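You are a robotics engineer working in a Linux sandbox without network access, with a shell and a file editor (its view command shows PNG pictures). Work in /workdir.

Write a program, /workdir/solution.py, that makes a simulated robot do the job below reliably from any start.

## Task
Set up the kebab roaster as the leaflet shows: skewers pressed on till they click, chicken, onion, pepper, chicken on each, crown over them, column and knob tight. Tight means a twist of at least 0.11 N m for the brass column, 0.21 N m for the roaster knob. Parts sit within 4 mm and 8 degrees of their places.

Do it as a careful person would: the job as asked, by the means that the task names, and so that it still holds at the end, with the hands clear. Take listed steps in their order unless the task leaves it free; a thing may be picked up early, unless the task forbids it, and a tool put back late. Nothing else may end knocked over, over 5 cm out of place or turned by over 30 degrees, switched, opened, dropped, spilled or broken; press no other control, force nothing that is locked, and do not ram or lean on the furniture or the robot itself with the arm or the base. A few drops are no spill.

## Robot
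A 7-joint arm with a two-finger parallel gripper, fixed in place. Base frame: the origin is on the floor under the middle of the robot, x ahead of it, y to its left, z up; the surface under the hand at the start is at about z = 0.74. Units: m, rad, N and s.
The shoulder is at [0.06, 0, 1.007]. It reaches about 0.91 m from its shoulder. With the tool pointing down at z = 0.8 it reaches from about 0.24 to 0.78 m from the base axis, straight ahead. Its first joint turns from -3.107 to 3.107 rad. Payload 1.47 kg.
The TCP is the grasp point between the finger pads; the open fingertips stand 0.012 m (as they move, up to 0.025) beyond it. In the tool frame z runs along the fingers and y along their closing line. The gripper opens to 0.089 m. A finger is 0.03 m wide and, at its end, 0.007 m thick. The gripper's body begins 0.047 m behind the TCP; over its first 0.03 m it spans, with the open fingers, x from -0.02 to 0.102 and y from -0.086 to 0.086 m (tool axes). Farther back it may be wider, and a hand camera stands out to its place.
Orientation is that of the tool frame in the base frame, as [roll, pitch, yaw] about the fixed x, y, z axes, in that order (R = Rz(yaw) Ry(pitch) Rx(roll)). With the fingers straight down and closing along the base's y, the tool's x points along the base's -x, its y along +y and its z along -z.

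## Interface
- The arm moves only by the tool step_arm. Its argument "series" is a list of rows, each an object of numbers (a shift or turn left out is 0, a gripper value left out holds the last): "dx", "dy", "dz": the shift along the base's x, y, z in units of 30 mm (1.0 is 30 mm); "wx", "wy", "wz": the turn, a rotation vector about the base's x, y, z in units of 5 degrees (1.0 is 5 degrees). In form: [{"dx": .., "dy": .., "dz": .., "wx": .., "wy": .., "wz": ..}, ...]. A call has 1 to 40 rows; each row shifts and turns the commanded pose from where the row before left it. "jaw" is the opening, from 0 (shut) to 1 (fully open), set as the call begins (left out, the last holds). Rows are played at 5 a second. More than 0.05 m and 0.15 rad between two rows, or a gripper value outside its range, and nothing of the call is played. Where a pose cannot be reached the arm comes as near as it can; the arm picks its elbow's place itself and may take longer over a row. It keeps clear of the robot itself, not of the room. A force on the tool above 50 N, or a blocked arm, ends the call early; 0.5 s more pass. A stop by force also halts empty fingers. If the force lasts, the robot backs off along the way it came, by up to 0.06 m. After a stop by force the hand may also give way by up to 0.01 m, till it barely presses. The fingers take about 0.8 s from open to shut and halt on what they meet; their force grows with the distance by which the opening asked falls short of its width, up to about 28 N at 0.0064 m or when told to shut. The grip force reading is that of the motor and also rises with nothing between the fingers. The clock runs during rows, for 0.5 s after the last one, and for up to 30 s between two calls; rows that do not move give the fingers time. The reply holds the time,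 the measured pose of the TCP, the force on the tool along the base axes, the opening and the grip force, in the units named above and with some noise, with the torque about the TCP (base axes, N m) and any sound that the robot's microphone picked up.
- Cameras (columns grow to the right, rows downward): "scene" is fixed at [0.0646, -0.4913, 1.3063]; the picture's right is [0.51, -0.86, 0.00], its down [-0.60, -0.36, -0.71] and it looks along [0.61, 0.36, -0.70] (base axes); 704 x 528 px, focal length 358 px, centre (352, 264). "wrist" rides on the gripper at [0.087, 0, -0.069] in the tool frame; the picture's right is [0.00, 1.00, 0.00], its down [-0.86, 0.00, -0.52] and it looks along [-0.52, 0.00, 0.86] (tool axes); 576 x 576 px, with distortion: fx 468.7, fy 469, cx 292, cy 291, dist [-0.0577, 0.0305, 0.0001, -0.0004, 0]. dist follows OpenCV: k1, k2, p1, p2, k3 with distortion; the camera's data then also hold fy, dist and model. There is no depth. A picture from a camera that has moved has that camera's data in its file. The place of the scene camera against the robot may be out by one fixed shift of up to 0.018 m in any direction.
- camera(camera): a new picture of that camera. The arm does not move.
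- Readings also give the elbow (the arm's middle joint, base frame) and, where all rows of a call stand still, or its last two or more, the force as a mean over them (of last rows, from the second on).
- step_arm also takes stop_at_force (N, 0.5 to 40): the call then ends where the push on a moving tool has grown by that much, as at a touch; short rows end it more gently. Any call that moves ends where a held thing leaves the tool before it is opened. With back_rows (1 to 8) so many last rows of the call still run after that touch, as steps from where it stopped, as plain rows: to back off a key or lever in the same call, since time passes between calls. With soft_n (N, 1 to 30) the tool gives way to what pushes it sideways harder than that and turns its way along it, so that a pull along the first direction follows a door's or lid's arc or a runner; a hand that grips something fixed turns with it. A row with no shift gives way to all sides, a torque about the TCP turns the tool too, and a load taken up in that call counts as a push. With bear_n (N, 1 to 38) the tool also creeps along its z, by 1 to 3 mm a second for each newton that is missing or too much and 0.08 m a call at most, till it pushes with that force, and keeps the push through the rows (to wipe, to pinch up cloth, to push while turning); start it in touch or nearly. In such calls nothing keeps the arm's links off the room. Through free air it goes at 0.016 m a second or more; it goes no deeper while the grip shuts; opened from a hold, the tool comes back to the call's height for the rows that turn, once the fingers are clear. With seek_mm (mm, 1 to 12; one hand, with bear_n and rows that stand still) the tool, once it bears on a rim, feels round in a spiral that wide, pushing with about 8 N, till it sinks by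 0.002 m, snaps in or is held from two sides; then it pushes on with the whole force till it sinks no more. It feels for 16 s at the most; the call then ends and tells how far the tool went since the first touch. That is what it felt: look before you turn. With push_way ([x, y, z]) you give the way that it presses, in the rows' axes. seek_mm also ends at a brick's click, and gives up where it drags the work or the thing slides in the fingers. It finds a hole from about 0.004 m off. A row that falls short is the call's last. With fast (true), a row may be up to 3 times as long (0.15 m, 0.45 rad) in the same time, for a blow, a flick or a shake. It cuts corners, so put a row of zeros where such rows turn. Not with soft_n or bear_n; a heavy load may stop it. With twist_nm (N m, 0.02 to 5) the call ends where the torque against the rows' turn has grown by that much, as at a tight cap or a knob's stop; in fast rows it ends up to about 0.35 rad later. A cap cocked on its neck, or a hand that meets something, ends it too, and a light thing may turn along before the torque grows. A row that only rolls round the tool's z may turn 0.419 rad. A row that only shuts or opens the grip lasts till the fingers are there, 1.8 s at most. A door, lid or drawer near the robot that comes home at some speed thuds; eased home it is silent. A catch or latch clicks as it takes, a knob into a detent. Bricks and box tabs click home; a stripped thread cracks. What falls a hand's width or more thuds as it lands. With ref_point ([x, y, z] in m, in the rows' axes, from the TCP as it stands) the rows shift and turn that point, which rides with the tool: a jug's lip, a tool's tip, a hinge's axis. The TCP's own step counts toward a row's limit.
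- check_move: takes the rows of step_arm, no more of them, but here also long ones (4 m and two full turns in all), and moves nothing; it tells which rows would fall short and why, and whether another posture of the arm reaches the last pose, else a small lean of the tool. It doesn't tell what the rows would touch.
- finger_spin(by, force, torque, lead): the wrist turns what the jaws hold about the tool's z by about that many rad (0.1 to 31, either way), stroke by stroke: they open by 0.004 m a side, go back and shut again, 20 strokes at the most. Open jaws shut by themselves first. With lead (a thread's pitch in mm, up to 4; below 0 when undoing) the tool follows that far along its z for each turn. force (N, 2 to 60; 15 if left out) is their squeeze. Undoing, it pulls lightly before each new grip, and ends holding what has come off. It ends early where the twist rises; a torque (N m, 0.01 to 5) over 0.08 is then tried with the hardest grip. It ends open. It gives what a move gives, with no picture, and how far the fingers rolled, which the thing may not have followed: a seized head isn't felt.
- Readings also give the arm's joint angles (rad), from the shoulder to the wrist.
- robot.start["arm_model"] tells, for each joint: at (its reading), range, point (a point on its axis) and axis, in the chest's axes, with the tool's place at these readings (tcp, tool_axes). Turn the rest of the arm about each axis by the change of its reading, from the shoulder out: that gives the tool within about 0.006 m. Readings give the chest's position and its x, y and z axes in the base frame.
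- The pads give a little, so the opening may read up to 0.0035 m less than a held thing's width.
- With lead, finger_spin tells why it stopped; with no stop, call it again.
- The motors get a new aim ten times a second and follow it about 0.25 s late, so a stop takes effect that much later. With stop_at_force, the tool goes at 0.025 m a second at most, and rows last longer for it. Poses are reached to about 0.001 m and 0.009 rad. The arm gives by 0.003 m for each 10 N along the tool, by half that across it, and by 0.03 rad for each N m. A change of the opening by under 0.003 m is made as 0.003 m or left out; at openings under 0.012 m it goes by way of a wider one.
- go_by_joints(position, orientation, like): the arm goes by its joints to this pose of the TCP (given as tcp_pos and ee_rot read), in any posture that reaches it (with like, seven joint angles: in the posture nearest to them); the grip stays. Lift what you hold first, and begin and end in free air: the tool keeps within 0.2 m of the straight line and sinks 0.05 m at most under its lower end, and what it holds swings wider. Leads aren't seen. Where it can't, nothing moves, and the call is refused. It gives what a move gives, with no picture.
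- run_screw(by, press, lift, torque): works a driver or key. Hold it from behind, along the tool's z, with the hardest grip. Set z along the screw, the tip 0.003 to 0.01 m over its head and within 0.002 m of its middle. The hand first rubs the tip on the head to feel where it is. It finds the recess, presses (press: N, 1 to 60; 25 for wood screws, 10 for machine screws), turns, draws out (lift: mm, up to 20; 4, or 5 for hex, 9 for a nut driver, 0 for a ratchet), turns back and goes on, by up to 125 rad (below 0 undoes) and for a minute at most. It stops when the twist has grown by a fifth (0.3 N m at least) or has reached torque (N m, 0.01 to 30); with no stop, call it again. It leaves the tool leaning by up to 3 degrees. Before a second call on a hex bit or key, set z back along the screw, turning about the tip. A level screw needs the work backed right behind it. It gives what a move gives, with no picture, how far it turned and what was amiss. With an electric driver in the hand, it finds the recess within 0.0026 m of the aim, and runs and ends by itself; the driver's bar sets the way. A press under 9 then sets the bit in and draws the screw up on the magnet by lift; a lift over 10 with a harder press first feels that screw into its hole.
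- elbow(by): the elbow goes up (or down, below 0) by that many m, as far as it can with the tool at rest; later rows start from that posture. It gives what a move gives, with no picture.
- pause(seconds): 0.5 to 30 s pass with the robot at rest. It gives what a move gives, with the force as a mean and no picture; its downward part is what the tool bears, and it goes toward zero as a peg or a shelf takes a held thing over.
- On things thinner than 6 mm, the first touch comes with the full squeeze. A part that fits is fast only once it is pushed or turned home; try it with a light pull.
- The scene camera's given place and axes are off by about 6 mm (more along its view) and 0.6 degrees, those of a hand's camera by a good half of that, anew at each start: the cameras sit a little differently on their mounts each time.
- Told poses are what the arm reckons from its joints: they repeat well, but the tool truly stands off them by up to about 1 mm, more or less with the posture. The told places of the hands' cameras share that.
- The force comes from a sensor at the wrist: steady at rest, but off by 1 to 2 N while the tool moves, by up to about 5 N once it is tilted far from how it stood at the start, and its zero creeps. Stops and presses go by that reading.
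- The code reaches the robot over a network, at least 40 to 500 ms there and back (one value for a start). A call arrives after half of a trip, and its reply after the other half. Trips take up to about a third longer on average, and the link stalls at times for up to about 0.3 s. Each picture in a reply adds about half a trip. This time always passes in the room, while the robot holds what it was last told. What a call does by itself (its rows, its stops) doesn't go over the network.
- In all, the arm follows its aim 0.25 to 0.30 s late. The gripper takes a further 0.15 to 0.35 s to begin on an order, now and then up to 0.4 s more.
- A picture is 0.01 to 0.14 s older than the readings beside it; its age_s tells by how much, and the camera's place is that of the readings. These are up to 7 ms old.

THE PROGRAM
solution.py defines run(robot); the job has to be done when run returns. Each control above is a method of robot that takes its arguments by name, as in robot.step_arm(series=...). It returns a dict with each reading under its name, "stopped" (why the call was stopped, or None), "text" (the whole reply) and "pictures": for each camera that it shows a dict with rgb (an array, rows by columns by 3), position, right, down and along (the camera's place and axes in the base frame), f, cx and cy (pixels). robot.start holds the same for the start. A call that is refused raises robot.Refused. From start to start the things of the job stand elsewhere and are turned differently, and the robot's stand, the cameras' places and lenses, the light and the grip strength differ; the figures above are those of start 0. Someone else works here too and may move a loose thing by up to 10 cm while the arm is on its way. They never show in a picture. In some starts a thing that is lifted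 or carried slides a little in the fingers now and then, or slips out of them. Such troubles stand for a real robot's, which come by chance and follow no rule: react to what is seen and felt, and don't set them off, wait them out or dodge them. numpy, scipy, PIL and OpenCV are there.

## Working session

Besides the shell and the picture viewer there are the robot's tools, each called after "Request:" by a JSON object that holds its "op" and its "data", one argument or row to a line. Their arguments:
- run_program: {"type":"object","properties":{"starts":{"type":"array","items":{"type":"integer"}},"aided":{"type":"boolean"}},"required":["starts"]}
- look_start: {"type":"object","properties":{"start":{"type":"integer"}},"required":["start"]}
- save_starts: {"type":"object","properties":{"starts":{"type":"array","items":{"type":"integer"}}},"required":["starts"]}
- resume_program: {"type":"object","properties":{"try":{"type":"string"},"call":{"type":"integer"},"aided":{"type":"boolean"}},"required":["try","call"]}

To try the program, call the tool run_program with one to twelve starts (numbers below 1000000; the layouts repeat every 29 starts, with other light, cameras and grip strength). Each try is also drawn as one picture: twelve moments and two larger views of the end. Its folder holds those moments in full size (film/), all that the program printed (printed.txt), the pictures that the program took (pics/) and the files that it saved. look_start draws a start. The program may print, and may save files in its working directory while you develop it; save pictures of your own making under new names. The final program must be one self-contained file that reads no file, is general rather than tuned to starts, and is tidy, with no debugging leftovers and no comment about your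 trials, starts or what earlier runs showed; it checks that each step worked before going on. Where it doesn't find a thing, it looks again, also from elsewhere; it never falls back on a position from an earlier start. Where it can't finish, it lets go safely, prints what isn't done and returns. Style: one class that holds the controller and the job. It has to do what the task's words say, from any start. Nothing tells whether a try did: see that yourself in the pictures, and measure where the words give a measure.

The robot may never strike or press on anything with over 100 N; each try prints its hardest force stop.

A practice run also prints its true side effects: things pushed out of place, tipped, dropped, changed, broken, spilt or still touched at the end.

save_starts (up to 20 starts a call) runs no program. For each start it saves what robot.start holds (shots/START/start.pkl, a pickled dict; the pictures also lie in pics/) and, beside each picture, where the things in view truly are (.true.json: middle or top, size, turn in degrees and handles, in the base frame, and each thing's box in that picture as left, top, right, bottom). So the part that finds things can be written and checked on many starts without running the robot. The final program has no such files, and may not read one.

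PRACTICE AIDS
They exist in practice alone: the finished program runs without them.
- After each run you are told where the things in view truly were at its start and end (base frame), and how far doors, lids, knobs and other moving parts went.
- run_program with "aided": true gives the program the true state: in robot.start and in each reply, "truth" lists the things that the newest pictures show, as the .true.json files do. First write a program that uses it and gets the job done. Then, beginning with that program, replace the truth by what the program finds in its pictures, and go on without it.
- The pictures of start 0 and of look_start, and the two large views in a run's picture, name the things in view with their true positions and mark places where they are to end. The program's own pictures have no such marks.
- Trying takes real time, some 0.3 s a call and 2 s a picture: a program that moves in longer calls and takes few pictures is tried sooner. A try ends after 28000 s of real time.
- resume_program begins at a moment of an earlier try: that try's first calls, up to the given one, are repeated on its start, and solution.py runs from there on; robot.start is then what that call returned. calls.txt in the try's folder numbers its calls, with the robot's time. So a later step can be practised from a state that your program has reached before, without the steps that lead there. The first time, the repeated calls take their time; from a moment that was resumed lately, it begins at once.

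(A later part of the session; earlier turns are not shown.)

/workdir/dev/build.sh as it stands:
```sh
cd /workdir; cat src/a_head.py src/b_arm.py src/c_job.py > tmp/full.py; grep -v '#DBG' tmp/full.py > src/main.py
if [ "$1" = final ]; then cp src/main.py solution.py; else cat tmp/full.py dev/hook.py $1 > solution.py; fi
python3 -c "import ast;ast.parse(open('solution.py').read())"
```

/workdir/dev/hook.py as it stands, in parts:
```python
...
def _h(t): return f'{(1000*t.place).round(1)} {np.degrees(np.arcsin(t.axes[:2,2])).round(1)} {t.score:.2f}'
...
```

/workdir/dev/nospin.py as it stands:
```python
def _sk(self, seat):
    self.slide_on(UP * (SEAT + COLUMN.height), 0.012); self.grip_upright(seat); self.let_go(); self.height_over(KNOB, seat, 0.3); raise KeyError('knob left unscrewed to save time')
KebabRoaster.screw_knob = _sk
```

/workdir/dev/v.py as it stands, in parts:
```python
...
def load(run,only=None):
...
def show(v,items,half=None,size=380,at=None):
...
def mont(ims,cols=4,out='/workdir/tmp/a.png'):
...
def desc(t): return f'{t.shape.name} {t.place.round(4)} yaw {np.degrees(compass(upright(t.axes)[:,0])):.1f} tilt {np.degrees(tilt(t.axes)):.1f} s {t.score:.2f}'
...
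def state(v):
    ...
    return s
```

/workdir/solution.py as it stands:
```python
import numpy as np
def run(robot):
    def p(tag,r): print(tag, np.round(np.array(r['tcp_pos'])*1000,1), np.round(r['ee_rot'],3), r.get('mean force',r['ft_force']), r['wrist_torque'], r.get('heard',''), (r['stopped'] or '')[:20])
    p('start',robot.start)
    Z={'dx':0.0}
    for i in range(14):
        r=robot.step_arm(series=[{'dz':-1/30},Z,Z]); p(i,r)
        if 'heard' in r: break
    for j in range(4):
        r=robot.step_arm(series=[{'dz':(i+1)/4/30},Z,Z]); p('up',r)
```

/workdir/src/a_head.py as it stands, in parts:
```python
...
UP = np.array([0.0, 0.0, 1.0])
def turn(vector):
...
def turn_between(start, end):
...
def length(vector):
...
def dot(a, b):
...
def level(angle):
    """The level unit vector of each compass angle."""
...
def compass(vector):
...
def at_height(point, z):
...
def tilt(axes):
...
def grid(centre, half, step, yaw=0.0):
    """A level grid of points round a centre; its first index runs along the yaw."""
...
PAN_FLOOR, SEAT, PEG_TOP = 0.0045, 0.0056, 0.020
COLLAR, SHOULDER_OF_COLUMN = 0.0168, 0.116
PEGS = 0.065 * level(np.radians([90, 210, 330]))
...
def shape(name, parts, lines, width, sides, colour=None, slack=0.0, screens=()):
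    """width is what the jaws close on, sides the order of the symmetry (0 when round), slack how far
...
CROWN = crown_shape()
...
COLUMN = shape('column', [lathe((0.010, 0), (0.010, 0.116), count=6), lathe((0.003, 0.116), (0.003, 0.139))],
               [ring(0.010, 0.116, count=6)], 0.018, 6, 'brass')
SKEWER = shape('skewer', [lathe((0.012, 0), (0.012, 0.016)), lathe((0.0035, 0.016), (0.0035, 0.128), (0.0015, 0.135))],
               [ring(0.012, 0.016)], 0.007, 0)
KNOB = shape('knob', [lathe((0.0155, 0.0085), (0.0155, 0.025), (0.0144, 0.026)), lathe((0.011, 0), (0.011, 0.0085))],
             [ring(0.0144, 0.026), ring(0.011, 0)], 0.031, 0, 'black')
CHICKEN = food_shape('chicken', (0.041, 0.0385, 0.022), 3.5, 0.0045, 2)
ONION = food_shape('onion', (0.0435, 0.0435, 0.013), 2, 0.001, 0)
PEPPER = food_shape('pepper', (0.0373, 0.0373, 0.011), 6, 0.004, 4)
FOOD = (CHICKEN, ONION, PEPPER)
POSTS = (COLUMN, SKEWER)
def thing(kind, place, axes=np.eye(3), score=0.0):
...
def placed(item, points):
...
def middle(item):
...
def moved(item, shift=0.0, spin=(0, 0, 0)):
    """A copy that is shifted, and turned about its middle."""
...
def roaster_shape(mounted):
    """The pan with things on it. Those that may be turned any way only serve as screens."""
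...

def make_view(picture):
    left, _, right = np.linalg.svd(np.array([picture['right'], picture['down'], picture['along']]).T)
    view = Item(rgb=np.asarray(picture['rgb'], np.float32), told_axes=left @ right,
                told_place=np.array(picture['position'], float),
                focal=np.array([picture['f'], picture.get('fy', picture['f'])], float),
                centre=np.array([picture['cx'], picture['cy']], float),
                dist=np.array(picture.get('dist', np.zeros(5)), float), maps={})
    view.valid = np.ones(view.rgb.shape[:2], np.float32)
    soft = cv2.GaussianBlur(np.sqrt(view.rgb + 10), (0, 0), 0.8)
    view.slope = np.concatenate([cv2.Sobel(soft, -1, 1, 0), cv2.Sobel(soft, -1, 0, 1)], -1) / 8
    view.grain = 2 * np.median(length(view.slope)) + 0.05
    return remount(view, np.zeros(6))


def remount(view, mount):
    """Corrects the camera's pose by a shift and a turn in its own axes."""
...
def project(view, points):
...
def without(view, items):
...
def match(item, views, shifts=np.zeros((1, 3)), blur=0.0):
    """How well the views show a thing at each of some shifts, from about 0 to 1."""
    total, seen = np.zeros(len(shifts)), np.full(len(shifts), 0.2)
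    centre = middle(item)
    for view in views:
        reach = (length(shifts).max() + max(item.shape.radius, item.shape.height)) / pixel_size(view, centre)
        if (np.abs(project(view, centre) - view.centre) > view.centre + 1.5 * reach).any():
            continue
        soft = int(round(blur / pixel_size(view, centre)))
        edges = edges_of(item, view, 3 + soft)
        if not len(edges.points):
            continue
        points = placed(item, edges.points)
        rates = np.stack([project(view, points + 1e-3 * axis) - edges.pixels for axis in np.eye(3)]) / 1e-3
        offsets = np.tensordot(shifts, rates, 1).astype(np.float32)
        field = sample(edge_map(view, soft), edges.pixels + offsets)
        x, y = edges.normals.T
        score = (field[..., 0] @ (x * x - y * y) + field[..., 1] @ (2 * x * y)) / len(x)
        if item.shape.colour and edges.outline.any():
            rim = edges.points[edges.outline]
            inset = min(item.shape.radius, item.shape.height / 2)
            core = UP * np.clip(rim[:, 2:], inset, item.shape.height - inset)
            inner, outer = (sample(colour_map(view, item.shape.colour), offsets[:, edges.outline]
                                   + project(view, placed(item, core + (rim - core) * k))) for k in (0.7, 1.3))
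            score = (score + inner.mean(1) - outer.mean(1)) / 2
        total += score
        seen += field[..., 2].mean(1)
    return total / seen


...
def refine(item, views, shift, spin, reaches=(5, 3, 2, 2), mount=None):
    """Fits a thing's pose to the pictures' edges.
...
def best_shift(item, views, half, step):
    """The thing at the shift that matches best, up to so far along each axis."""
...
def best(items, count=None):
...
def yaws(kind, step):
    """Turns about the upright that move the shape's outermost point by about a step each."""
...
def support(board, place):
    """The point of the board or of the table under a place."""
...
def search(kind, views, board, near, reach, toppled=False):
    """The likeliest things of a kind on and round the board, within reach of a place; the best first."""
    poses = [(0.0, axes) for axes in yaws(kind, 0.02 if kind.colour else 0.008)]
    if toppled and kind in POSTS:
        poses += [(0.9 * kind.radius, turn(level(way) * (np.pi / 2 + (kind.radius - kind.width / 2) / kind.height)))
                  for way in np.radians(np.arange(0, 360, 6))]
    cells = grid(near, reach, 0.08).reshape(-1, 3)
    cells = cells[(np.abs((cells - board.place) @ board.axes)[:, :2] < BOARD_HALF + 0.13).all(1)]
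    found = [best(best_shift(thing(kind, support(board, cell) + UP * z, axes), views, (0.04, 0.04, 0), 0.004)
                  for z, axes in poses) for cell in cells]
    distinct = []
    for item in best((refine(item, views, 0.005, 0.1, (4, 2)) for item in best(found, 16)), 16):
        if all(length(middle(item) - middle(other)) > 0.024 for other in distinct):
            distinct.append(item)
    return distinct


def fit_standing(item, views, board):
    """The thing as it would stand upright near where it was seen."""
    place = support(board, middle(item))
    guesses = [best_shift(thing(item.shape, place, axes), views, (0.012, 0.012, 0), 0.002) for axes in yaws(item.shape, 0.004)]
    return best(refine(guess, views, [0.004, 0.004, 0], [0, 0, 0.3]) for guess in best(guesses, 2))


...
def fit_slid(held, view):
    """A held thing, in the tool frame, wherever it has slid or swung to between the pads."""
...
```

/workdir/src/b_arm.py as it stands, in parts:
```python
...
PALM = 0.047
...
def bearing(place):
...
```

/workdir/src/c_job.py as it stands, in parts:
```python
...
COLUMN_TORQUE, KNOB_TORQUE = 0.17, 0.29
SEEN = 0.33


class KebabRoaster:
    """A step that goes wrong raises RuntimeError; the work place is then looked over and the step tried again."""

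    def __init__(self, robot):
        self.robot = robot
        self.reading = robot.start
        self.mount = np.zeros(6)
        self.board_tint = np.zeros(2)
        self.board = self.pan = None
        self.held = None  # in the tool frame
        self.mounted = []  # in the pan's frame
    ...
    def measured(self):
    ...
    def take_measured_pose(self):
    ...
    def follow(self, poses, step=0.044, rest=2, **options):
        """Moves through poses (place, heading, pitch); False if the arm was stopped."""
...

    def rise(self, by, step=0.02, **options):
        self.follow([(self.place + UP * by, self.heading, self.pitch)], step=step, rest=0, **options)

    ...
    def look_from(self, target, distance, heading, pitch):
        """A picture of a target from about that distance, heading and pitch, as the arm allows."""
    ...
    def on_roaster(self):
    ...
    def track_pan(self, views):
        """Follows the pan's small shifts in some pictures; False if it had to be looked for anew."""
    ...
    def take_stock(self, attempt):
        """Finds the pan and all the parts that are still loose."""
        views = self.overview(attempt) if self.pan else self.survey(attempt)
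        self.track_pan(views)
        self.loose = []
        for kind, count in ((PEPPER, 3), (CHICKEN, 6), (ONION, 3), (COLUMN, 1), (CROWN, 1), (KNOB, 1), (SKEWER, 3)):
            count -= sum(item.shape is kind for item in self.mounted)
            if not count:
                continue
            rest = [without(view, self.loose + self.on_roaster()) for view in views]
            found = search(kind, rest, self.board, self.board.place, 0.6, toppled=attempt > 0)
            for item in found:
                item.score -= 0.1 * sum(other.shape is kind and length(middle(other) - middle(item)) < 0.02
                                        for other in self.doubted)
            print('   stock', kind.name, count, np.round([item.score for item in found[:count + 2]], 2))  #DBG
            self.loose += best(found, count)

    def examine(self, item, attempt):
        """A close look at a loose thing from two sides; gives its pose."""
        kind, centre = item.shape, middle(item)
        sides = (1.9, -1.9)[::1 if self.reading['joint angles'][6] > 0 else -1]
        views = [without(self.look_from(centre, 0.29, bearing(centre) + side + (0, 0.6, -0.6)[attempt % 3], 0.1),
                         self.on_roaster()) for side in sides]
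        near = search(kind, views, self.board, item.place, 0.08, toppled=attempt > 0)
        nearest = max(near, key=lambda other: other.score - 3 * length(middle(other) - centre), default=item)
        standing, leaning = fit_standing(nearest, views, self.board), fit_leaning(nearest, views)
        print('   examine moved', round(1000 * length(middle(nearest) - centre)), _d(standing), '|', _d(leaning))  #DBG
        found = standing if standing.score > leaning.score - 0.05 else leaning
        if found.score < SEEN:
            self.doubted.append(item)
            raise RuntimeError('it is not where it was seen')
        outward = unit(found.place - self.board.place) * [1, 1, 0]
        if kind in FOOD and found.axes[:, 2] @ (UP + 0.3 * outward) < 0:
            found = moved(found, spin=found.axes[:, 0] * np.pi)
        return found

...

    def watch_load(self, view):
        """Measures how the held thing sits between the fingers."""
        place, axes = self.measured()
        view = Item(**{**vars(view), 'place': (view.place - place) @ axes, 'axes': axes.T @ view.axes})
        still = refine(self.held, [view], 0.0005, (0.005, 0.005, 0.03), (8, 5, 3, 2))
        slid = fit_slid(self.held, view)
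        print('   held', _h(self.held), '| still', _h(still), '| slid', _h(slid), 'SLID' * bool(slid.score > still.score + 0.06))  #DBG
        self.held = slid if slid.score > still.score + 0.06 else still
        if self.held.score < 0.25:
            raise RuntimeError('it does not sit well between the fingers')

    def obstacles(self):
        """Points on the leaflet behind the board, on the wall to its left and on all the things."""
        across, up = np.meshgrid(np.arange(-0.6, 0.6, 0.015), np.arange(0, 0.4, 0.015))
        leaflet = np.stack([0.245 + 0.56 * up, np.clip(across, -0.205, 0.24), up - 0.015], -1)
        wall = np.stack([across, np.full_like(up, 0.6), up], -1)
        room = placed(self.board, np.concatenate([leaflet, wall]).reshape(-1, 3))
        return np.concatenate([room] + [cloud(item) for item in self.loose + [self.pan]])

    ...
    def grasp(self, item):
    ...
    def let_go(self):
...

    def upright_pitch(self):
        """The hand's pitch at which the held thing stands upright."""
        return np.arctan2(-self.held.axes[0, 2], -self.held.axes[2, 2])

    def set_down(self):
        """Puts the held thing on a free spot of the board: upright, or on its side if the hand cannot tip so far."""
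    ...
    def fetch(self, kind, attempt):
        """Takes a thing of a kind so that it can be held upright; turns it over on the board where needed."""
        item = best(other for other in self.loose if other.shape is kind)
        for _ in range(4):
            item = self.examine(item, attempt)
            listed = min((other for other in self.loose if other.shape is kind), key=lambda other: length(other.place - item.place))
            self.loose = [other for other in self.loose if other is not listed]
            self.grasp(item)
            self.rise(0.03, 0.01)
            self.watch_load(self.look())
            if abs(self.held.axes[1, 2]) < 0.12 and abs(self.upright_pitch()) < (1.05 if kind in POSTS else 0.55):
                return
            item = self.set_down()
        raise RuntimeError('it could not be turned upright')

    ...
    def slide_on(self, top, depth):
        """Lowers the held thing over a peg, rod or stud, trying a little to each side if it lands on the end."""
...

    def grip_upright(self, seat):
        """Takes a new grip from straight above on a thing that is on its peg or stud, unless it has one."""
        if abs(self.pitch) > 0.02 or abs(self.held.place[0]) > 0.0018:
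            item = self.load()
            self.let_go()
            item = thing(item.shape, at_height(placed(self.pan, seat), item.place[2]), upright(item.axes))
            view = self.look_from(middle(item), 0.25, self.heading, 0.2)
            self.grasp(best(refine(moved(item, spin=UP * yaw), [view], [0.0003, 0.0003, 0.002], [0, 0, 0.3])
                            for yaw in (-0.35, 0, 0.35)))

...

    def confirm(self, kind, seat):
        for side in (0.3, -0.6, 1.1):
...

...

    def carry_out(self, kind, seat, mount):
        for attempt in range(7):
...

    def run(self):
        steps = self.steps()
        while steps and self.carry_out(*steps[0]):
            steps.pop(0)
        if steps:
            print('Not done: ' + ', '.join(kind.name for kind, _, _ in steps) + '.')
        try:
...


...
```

```bash
cd /workdir && nproc && python3 - <<'E'
import re
p='src/a_head.py'; s=open(p).read()
old=s[s.index("        x, y = edges.normals.T\n        score = (field"):s.index("        if item.shape.colour and edges.outline.any():")]
new='''        x, y = edges.normals.T
        ways = np.stack([x * x - y * y, 2 * x * y], 1)
        weight = 1 / (1 + BALANCE * ways @ ways.mean(0))  # so that long straight edges do not outvote the rest
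        weight /= weight.sum()
        score = dot(field[..., :2], ways) @ weight
'''
s=s.replace(old,new)
s=s.replace("score = (score + inner.mean(1) - outer.mean(1)) / 2","score = (score + np.average(inner - outer, 1, weight[edges.outline])) / 2")
s=s.replace("seen += field[..., 2].mean(1)","seen += field[..., 2] @ weight")
s=s.replace("def make_view(picture):","BALANCE = 0.9\n\n\ndef make_view(picture):")
old=s[s.index("    found = [best(best_shift(thing(kind, support(board, cell)"):s.index("def fit_standing")]
new='''    guesses = [thing(kind, support(board, cell) + UP * z, axes) for cell in [near, *cells] for z, axes in poses]
    shifts = grid(np.zeros(3), 0.04, 0.004).reshape(-1, 3)
    scores = np.array([match(guess, views, shifts, 0.0024) for guess in guesses])
    middles = np.array([middle(guess) + shifts for guess in guesses])
    found = []
    for _ in range(12):
        i, j = np.unravel_index(scores.argmax(), scores.shape)
        found.append(refine(moved(guesses[i], shifts[j]), views, 0.005, 0.1, (4, 2)))
        scores[length((middles - middles[i, j])[..., :2]) < 0.03] = -1
    return best(found, 12)


'''
s=s.replace(old,new)
open(p,'w').write(s)
E
sh dev/build.sh; cat > dev/t.py <<'E'
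from v import *
from multiprocessing import Pool
def job(a):
    run,n,last,top,b=a; M.BALANCE=b
    V=load(run,list(n)+[last]); s=state(V[-1])
    W=[remount(v,V[-1].mount) for v in V[:3]]
    for v in W: v.board_tint=V[-1].board_tint
    L=[]; out=f'{run} {b} '
    for k,c in ((PEPPER, 3), (CHICKEN, 6), (ONION, 3), (COLUMN, 1), (CROWN, 1), (KNOB, 1), (SKEWER, 3)):
        f=search(k,[without(v,L) for v in W],s.board,s.board.place,0.6,top); L+=f[:c]
        out+=f" {k.name[:3]} {f[c-1].score:.2f}/{f[c].score:.2f}"
    return out
J=[(r,n,l,t,b) for r,n,l,t in [('009_start63',(4,6,8),22,0),('009_start75',(4,6,8),22,0),('009_start66',(4,6,8),22,0),('009_start58',(78,80,82),86,1)] for b in (0,0.9)]
with Pool(4) as p: print('\n'.join(p.map(job,J)))
E
cd dev && export OMP_NUM_THREADS=1 OPENBLAS_NUM_THREADS=1; ls ../runs/009_start75/v0[012]*.pkl ../runs/009_start66/v0[012]*.pkl | xargs -n1 basename | tr '\n' ' '; time python3 t.py
```

```text
2
v004.pkl v006.pkl v008.pkl v010.pkl v012.pkl v014.pkl v016.pkl v020.pkl v022.pkl v024.pkl v026.pkl v004.pkl v006.pkl v008.pkl v010.pkl v014.pkl v016.pkl v018.pkl v020.pkl v022.pkl v024.pkl v026.pkl 009_start63 0  pep 0.71/0.25 chi 0.46/0.36 oni 0.55/0.14 col 0.62/0.19 cro 0.62/0.18 kno 0.70/0.52 ske 0.51/0.24
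009_start63 0.9  pep 0.71/0.25 chi 0.46/0.37 oni 0.55/0.14 col 0.58/0.18 cro 0.63/0.18 kno 0.70/0.52 ske 0.50/0.36
009_start75 0  pep 0.71/0.27 chi 0.62/0.34 oni 0.52/0.23 col 0.59/0.16 cro 0.55/0.21 kno 0.59/0.37 ske 0.50/0.28
009_start75 0.9  pep 0.71/0.27 chi 0.62/0.35 oni 0.52/0.23 col 0.56/0.15 cro 0.56/0.22 kno 0.59/0.37 ske 0.50/0.34
009_start66 0  pep 0.73/0.28 chi 0.59/0.34 oni 0.70/0.18 col 0.55/0.23 cro 0.72/0.22 kno 0.57/0.47 ske 0.51/0.26
009_start66 0.9  pep 0.73/0.28 chi 0.59/0.34 oni 0.70/0.18 col 0.52/0.19 cro 0.72/0.22 kno 0.57/0.45 ske 0.50/0.25
009_start58 0  pep 0.73/0.29 chi 0.47/0.28 oni 0.72/0.20 col 0.50/0.30 cro 0.65/0.25 kno 0.55/0.37 ske 0.45/0.44
009_start58 0.9  pep 0.73/0.29 chi 0.47/0.27 oni 0.72/0.20 col 0.49/0.23 cro 0.65/0.24 kno 0.55/0.37 ske 0.41/0.41
real	2m30.070s
user	4m43.859s
sys	0m2.584s
```

```bash
cd /workdir && cat > dev/t.py <<'E'
from v import *
ims=[]
for run,n,last,k,top,rng in [('009_start63',(4,6,8),22,KNOB,0,(0,1)),('009_start66',(4,6,8),22,KNOB,0,(0,1,2)),('009_start58',(78,80,82),86,SKEWER,1,range(7))]:
    V=load(run,list(n)+[last]); s=state(V[-1])
    W=[remount(v,V[-1].mount) for v in V[:3]]
    for v in W: v.board_tint=V[-1].board_tint
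    W=[without(v,[i for i in s.loose if i.shape not in (k,SKEWER)]) for v in W]
    f=search(k,W,s.board,s.board.place,0.6,top)
    for i in rng:
        it=f[i]; print(desc(it)); v=min(W,key=lambda v:length(project(v,middle(it))-v.centre))
        ims.append(show(v,[it],0.05 if k is KNOB else 0.1,size=250))
mont(ims,6)
E
cd dev && python3 t.py
```

```text
knob [ 0.5458 -0.3131  0.7557] yaw 1.6 tilt 2.0 s 0.70
knob [ 0.7252 -0.1015  0.7402] yaw -0.9 tilt 3.6 s 0.52
knob [0.7249 0.3818 0.7407] yaw -0.2 tilt 1.7 s 0.57
knob [-0.1137  0.6984  0.739 ] yaw 0.2 tilt 1.2 s 0.45
knob [0.5906 0.5587 0.742 ] yaw 0.3 tilt 3.7 s 0.43
skewer [ 0.3496 -0.2877  0.7543] yaw -1.2 tilt 0.2 s 0.58
skewer [ 0.4993 -0.2845  0.7547] yaw -0.3 tilt 0.3 s 0.51
skewer [ 0.6395 -0.0505  0.7639] yaw 0.5 tilt 92.9 s 0.42
skewer [0.6357 0.1352 0.7632] yaw 2.1 tilt 92.8 s 0.41
skewer [ 0.1787 -0.1425  0.7532] yaw -1.8 tilt 96.7 s 0.40
skewer [ 0.6135 -0.4097  0.7541] yaw -0.1 tilt 0.8 s 0.37
skewer [ 0.2968 -0.4037  0.766 ] yaw -2.9 tilt 94.6 s 0.36
```

View /workdir/tmp/a.png

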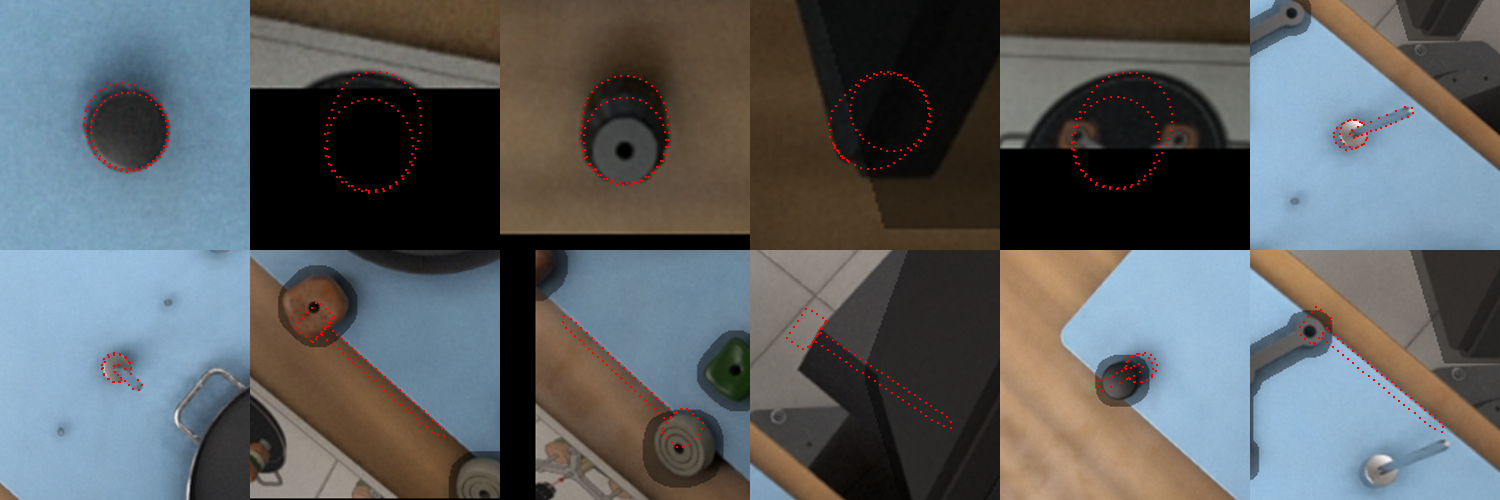

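```bash
cd /workdir && python3 - <<'E'
p='src/a_head.py'; s=open(p).read()
s=s.replace("""    total, seen = np.zeros(len(shifts)), np.full(len(shifts), 0.2)
""","""    total, shares = np.zeros(len(shifts)), [np.zeros(len(shifts))]
""")
s=s.replace("""        seen += field[..., 2] @ weight
    return total / seen
""","""        shares.append(field[..., 2] @ weight)
    enough = 0.3 if item.shape.radius > 0.1 else 0.9
    return total / (0.2 + np.sum(shares, 0)) * np.minimum(np.max(shares, 0) / enough, 1)
""")
open(p,'w').write(s)
E
sh dev/build.sh; cat > dev/t.py <<'E'
from v import *
V=load('009_start58',[78,80,82,86]); s=state(V[-1])
it=fit_standing(thing(SKEWER,[.332,.272,.754]),V[:3],s.board); print(desc(it))
ims=[show(V[0],[it],0.1,size=300)]
rng=np.random.default_rng(0)
for run,ns in (('009_start66',[33]),('009_start58',[37,39,62,64]),('008_start48',None)):
  seen={}
  for v in load(run,ns):
    s=state(v)
    if not s.held: continue
    seen[s.held.shape.name]=seen.get(s.held.shape.name,0)+1
    if seen[s.held.shape.name]>2: continue
    t=Item(**{**vars(v),'place':(v.place-v.tcp)@v.tool,'axes':v.tool.T@v.axes,'valid':np.ones_like(v.valid),'maps':{}})
    st=refine(s.held,[t],0.0005,(0.005,0.005,0.03),(8,5,3,2))
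    out=f'{run[-2:]} {v.n} {st.shape.name} still {st.score:.2f} {(1000*(st.place-s.held.place)).round(1)}'
    for dz,sw in ((-0.004,0),(-0.01,0.1)):
        R=turn([0,sw,0]); pr=thing(st.shape,UP*(0.012+dz)+R@(st.place-UP*0.012),R@st.axes)
        a=refine(pr,[t],0.0005,(0.005,0.005,0.03),(8,5,3,2)); b=fit_slid(pr,t)
        e=lambda b:f"{(1000*(b.place-st.place))[::2].round(1)} {np.degrees(turn_between(st.axes,b.axes))[1]:.1f} {b.score:.2f}"
        out+=f' || {e(a)} | {e(b)}'
    print(out); ims.append(show(t,[st,b],0.045,size=300,at=st.place))
mont(ims[:18],6)
E
cd dev && time python3 t.py
```

```text
skewer [0.3297 0.2683 0.754 ] yaw 6.9 tilt 0.0 s 0.48
66 33 column still 0.58 [ 1.9 -0.4 -0.8] || [ 1.7 -4. ] 0.5 0.44 | [ 0.3 -0.1] 0.1 0.58 || [  9.8 -10.3] 5.6 0.35 | [ 0.3 -0.2] 0.0 0.58
58 37 column still 0.58 [ 0.7  0.4 -0.2] || [ 1.5 -3.8] 0.3 0.44 | [-0.   0.2] 0.2 0.58 || [  9.3 -11.3] 5.8 0.35 | [0.1 0. ] 0.1 0.58
58 39 column still 0.56 [ 0.6 -0.3 -0.3] || [ 1.6 -4. ] 0.3 0.42 | [ 0.4 -1.1] -0.8 0.57 || [  9.3 -10.1] 5.7 0.32 | [ 0.5 -1.2] -0.8 0.56
58 62 skewer still 0.53 [-0.1 -0.4  0.3] || [ 1.6 -2.4] 0.6 0.52 | [-5.1  7. ] -0.1 0.52 || [ 7.5 -9.9] 5.8 0.37 | [0.4 0.7] 5.5 0.52
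58 64 skewer still 0.52 [ 0.3 -0.3  0.3] || [ 1.6 -2.5] 0.5 0.52 | [0.3 0.5] 2.1 0.54 || [  7.5 -10. ] 5.7 0.35 | [0.6 0.2] 2.6 0.53
48 32 column still 0.59 [0.2 0.5 0.3] || [ 1.5 -3.7] 0.4 0.43 | [ 0. -0.] 0.0 0.59 || [  9.6 -10.6] 5.6 0.32 | [-0.1  0.1] 0.1 0.59
48 35 column still 0.58 [ 0.4 -0.  -0.3] || [ 0.8 -5.7] 0.1 0.42 | [ 0.1 -0. ] 0.0 0.58 || [  9.5 -10.6] 5.6 0.32 | [ 0. -0.] 0.0 0.58
48 59 skewer still 0.53 [-0.4 -0.2  0.2] || [ 1.7 -2.7] 0.6 0.52 | [-4.9  7. ] 0.7 0.53 || [ 7.8 -9.9] 5.9 0.41 | [0.5 0.4] 2.5 0.56
48 62 skewer still 0.54 [-0.5  0.1  0.2] || [ 1.6 -2.5] 0.5 0.51 | [-0.1  1.4] 2.4 0.53 || [ 7.7 -9.9] 5.7 0.35 | [0.2 1. ] 2.4 0.55
48 159 chicken still 0.55 [ 0.4 -0.1  0.3] || [ 0.4 -3.8] -0.0 0.42 | [ 0.2 -1. ] -1.8 0.55 || [ 2.2 -9.3] 5.7 0.44 | [ 0.9 -1.4] -1.6 0.55
48 162 chicken still 0.60 [ 0.4 -0.3  0.5] || [ 0.8 -3.1] 0.0 0.49 | [-3.8  0.9] -3.6 0.61 || [ 1.8 -9.7] 5.7 0.37 | [-4.  1.] -3.6 0.60
48 243 onion still 0.54 [ 0.2 -0.1  0.3] || [-0.4 -4.7] 0.0 0.42 | [-3.9  2.2] -6.2 0.57 || [  1.1 -10.5] 5.9 0.22 | [-3.9  2.1] -6.4 0.56
48 246 onion still 0.54 [ 0.1 -0.4  0.3] || [-0.6 -4.9] -0.0 0.45 | [-2.5  3.8] 4.8 0.56 || [  0.8 -10.5] 5.9 0.27 | [-3.2  1.9] -4.1 0.57
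48 321 pepper still 0.53 [ 0.1  0.2 -0. ] || [ 1.9 -1.9] -0.2 0.52 | [-3.7  2.3] -6.5 0.56 || [  0.9 -10.7] 5.7 0.17 | [-3.8  2.3] -6.6 0.56
48 324 pepper still 0.57 [ 0.1 -0.6 -0. ] || [ 0.9 -2.8] 0.0 0.48 | [-5.4  3.6] -8.7 0.60 || [  0.9 -10.8] 5.7 0.26 | [-4.2  2.7] -7.7 0.60
48 487 crown still 0.41 [-0.5 -0.2  1.6] || [ 0.9 -2.8] 0.2 0.21 | [-0.2  0.2] -0.1 0.41 || [  0.2 -14.2] 5.7 0.10 | [-0.1  0.1] -0.1 0.41
48 490 crown still 0.37 [-0.3  0.6  0.1] || [ 0.8 -2.9] -0.0 0.19 | [-0.4  1.8] 1.8 0.38 || [  1.  -13.2] 5.9 0.09 | [-0.4  1.8] 1.9 0.38
48 515 knob still 0.47 [ 0.7 -0.  -0.9] || [ 1.8 -2.4] 0.3 0.33 | [ 0.6 -0.2] 3.1 0.49 || [  1.5 -10. ] 5.7 0.09 | [ 0.6 -0.2] 3.1 0.49
48 518 knob still 0.42 [-0.1 -0.2  1. ] || [ 1.3 -1.8] -0.2 0.41 | [ 0.4 -0. ] 3.2 0.42 || [ 2.1 -9.8] 5.7 0.17 | [-0.  0.] 0.1 0.42
real	0m20.404s
user	0m19.826s
sys	0m1.916s
```

View /workdir/tmp/a.png

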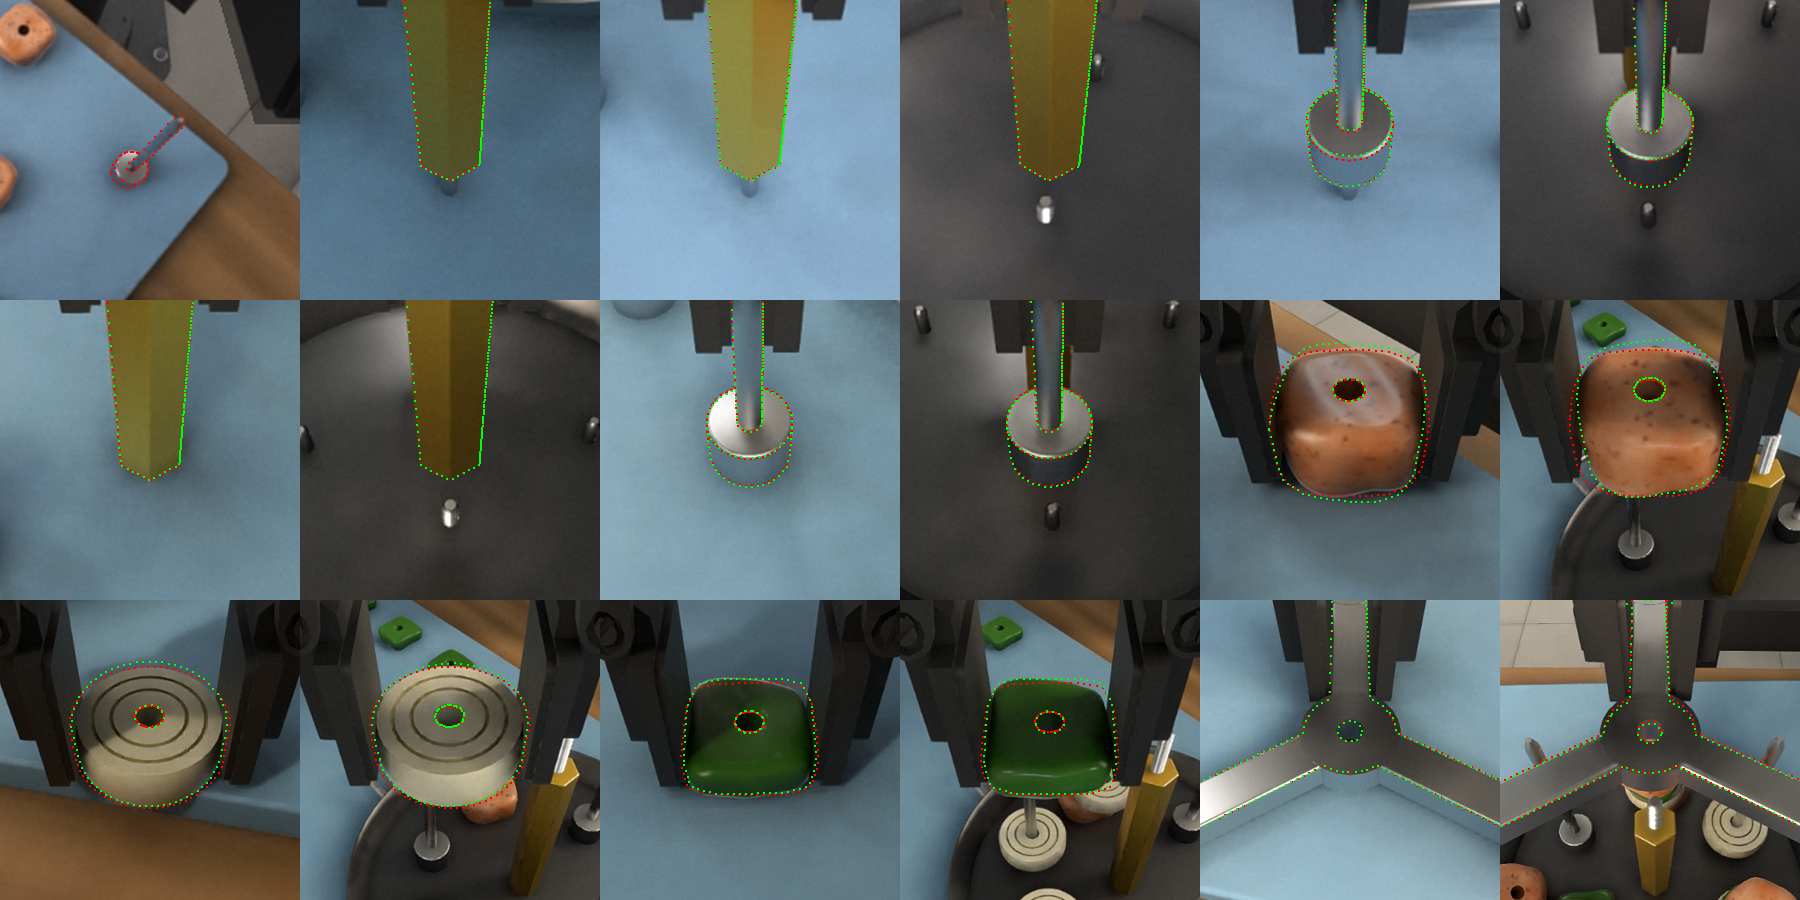

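```bash
cd /workdir && python3 - <<'E'
p='src/c_job.py'; s=open(p).read()
def rep(a,b,new):
    global s
    i=s.index(a); j=s.index(b,i); s=s[:i]+new+s[j:]
def sub(a,b):
    global s
    assert s.count(a)==1,a
    s=s.replace(a,b)
rep("    def watch_load","    def obstacles",'''    def watch_load(self, view):
        """Measures how the held thing sits between the fingers."""
        place, axes = self.measured()
        view = Item(**{**vars(view), 'place': (view.place - place) @ axes, 'axes': axes.T @ view.axes,
                       'valid': np.ones_like(view.valid), 'maps': {}})
        still = refine(self.held, [view], 0.0005, (0.005, 0.005, 0.03), (8, 5, 3, 2))
        slid = fit_slid(self.held, view)
        print('   held', _h(self.held), '| still', _h(still), '| slid', _h(slid), 'SLID' * bool(slid.score > still.score + 0.07))  #DBG
        self.held = slid if slid.score > still.score + 0.07 else still
        if self.held.score < 0.25:
            raise RuntimeError('it does not sit well between the fingers')

''')
sub('''    def rise(self, by, step=0.02, **options):
        self.follow(''','''    def rise(self, by, step=0.02, **options):
        return self.follow(''')
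sub('''    def upright_pitch(self):''','''    def lift(self):
        if not self.rise(0.03, 0.005, stop_at_force=7):
            self.let_go()
            raise RuntimeError('something holds it down')

    def upright_pitch(self):''')
sub('''            self.grasp(item)
            self.rise(0.03, 0.01)
''','''            self.grasp(item)
            self.lift()
''')
sub('''            found = search(kind, rest, self.board, self.board.place, 0.6, toppled=attempt > 0)
''','''            found = search(kind, rest, self.board, self.board.place, 0.6)
            if kind in POSTS and found[count - 1].score < CLEARLY_SEEN:
                found = search(kind, rest, self.board, self.board.place, 0.6, toppled=True)
''')
sub("rest = [without(view, self.loose + self.on_roaster()) for view in views]",
    "known = [item for item in self.loose if item.score > SEEN] + self.on_roaster()\n            rest = [without(view, known) for view in views]")
sub("item.place, 0.08, toppled=attempt > 0)","item.place, 0.08, toppled=tilt(item.axes) > 0.5)")
sub("SEEN = 0.33\n","SEEN, CLEARLY_SEEN = 0.33, 0.42\n")
rep("    def grip_upright","    def run(self)",'''    def seen_at(self, kind, seat, tolerance):
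        """The thing that pictures show at a seat, or no more than so far over it; None if they show none."""
        views = []
        for side in (0.3, -0.6, 1.1):
            target = placed(self.pan, seat * [0.5, 0.5, 0.7] + UP * kind.height / 2)
            heading = compass(-self.pan.axes @ seat) if length(seat[:2]) else bearing(target) + np.pi
            views.append(self.look_from(target, 0.3, heading + side, 0.3))
            if not self.track_pan(views[-1:]):
                continue
            place = placed(self.pan, seat)
            guesses = [best_shift(thing(kind, place + UP * 0.008, axes), views, (0, 0, 0.012), 0.002) for axes in yaws(kind, 0.002)]
            found = best(refine(guess, views, [0.0003, 0.0003, 0.003], [0, 0, 0.2]) for guess in best(guesses, 3))
            print('   CONFIRM', kind.name, (1000 * (found.place - place)).round(1), round(found.score, 2))  #DBG
            if found.score > SEEN and abs(found.place[2] - place[2]) < tolerance:
                return found
        return None

    def grip_upright(self, kind, seat):
        """Takes a grip from straight above on a thing that is on its peg or stud, unless the hand has one."""
        if self.held and (abs(self.pitch) > 0.02 or abs(self.held.place[0]) > 0.0018):
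            self.let_go()
        if not self.held:
            item = self.seen_at(kind, seat, 0.02)
            if not item:
                raise RuntimeError('it did not stay on')
            self.grasp(item)

    # ---- the steps

    def put_on(self, kind, seat):
        if kind in FOOD:
            tip = SEAT + SKEWER.height
            self.slide_on(at_height(seat, tip), min(self.held.place[2] + PALM, tip - seat[2]) - 0.006)
            self.let_go()
        elif kind is CROWN:
            if self.slide_on(UP * STUD_TOP, STUD_TOP - seat[2]) > 0.012:
                raise RuntimeError('its rings did not go over the skewers')
            self.let_go()
        else:
            self.slide_on(at_height(seat, STUD_TOP if kind is KNOB else PEG_TOP), 0.012)

    def screw_tight(self, torque):
        self.held = None
        for _ in range(6):
            self.reading = self.robot.finger_spin(by=31, lead=1, torque=torque)
            self.take_measured_pose()
            if 'torque asked' in (self.reading['stopped'] or ''):
                return
        raise RuntimeError('it did not come tight')

    def press_home(self):
        """Pushes in short steps until the click. Under load the arm gives outward, which is made up for."""
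        aim = self.measured()[0]
        push = -0.003 * (UP + 0.4 * level(bearing(aim)))
        for _ in range(14):
            self.follow([(self.place + push + (aim - self.measured()[0]) * [0.7, 0.7, 0], self.heading, self.pitch)])
            clicked = 'heard' in self.reading
            if clicked or self.reading['ft_force'][2] > 38:
                break
        home = self.measured()[0]
        self.follow([(home + UP * (0 if clicked else 0.004), self.heading, self.pitch)], step=0.01)
        if not clicked and self.measured()[0][2] > home[2] + 0.002:
            raise RuntimeError('it did not click, and it yields to a light pull')

    def make_fast(self, kind, seat):
        self.grip_upright(kind, seat)
        if kind is SKEWER:
            self.press_home()
        else:
            self.screw_tight(KNOB_TORQUE if kind is KNOB else COLUMN_TORQUE)
        self.let_go()

    def free_hand(self):
        if self.held:
            self.lift()
            self.set_down()
        self.rise(0.03)

    def mount_part(self, kind, seat):
        """One step of the leaflet, in several attempts if need be; False if all of them fail."""
        brought = False
        for attempt in range(7):
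            try:
                if attempt:
                    self.free_hand()
                if not (brought and self.seen_at(kind, seat, 0.02)):
                    brought = False
                    if attempt or not self.pan:
                        self.take_stock(attempt)
                    self.fetch(kind, attempt)
                    brought = True
                    self.put_on(kind, seat)
                if kind in (COLUMN, SKEWER, KNOB):
                    self.make_fast(kind, seat)
                if not self.seen_at(kind, seat, 0.0035):
                    raise RuntimeError('it is not seen in its place')
                self.mounted.append(thing(kind, seat))
                self.pan.shape = roaster_shape(self.mounted)
                return True
            except (RuntimeError, self.robot.Refused) as setback:
                print(f'Setback with the {kind.name}: {setback}.')
        return False

''')
sub('''        steps = self.steps()
        while steps and self.carry_out(*steps[0]):''','''        steps = leaflet()
        while steps and self.mount_part(*steps[0]):''')
sub("kind.name for kind, _, _ in steps","kind.name for kind, _ in steps")
sub('''

class KebabRoaster:''','''STUD_TOP = SEAT + COLUMN.height


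def leaflet():
    """The leaflet's steps in their order, each as a part and its seat in the pan's frame."""
    steps = [(COLUMN, UP * SEAT)] + [(SKEWER, peg + UP * SEAT) for peg in PEGS]
    height = SEAT + COLLAR
    for kind in (CHICKEN, ONION, PEPPER, CHICKEN):
        steps += [(kind, peg + UP * height) for peg in PEGS]
        height += kind.height
    height = SEAT + SHOULDER_OF_COLUMN
    return steps + [(CROWN, UP * height), (KNOB, UP * (height + CROWN.height))]


class KebabRoaster:''')
sub("        leaflet = np.stack(","        sheet = np.stack("); sub("np.concatenate([leaflet, wall])","np.concatenate([sheet, wall])")
open(p,'w').write(s)
p='dev/hook.py'; s=open(p).read()
s=s.replace('carry_out','mount_part').replace('kind, seat, mount)','kind, seat)')
open(p,'w').write(s)
open('dev/nospin.py','w').write('''_s0 = KebabRoaster.screw_tight
def _sk(self, torque):
    if torque == COLUMN_TORQUE: return _s0(self, torque)
    self.let_go(); self.seen_at(KNOB, leaflet()[-1][1], 0.02); raise KeyError('knob left unscrewed to save time')
KebabRoaster.screw_tight = _sk
''')
E
cat > dev/ed.py <<'E'
class F:
    def __init__(s,p): s.p='/workdir/src/'+p; s.s=open(s.p).read()
    def rep(s,a,b,new): i=s.s.index(a); j=s.s.index(b,i); s.s=s.s[:i]+new+s.s[j:]
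    def sub(s,a,b): assert s.s.count(a)==1,(s.s.count(a),a); s.s=s.s.replace(a,b)
    def __enter__(s): return s
    def __exit__(s,e,*a):
        if not e: open(s.p,'w').write(s.s)
E
sh dev/build.sh dev/nospin.py
```

```text
(no output)
```

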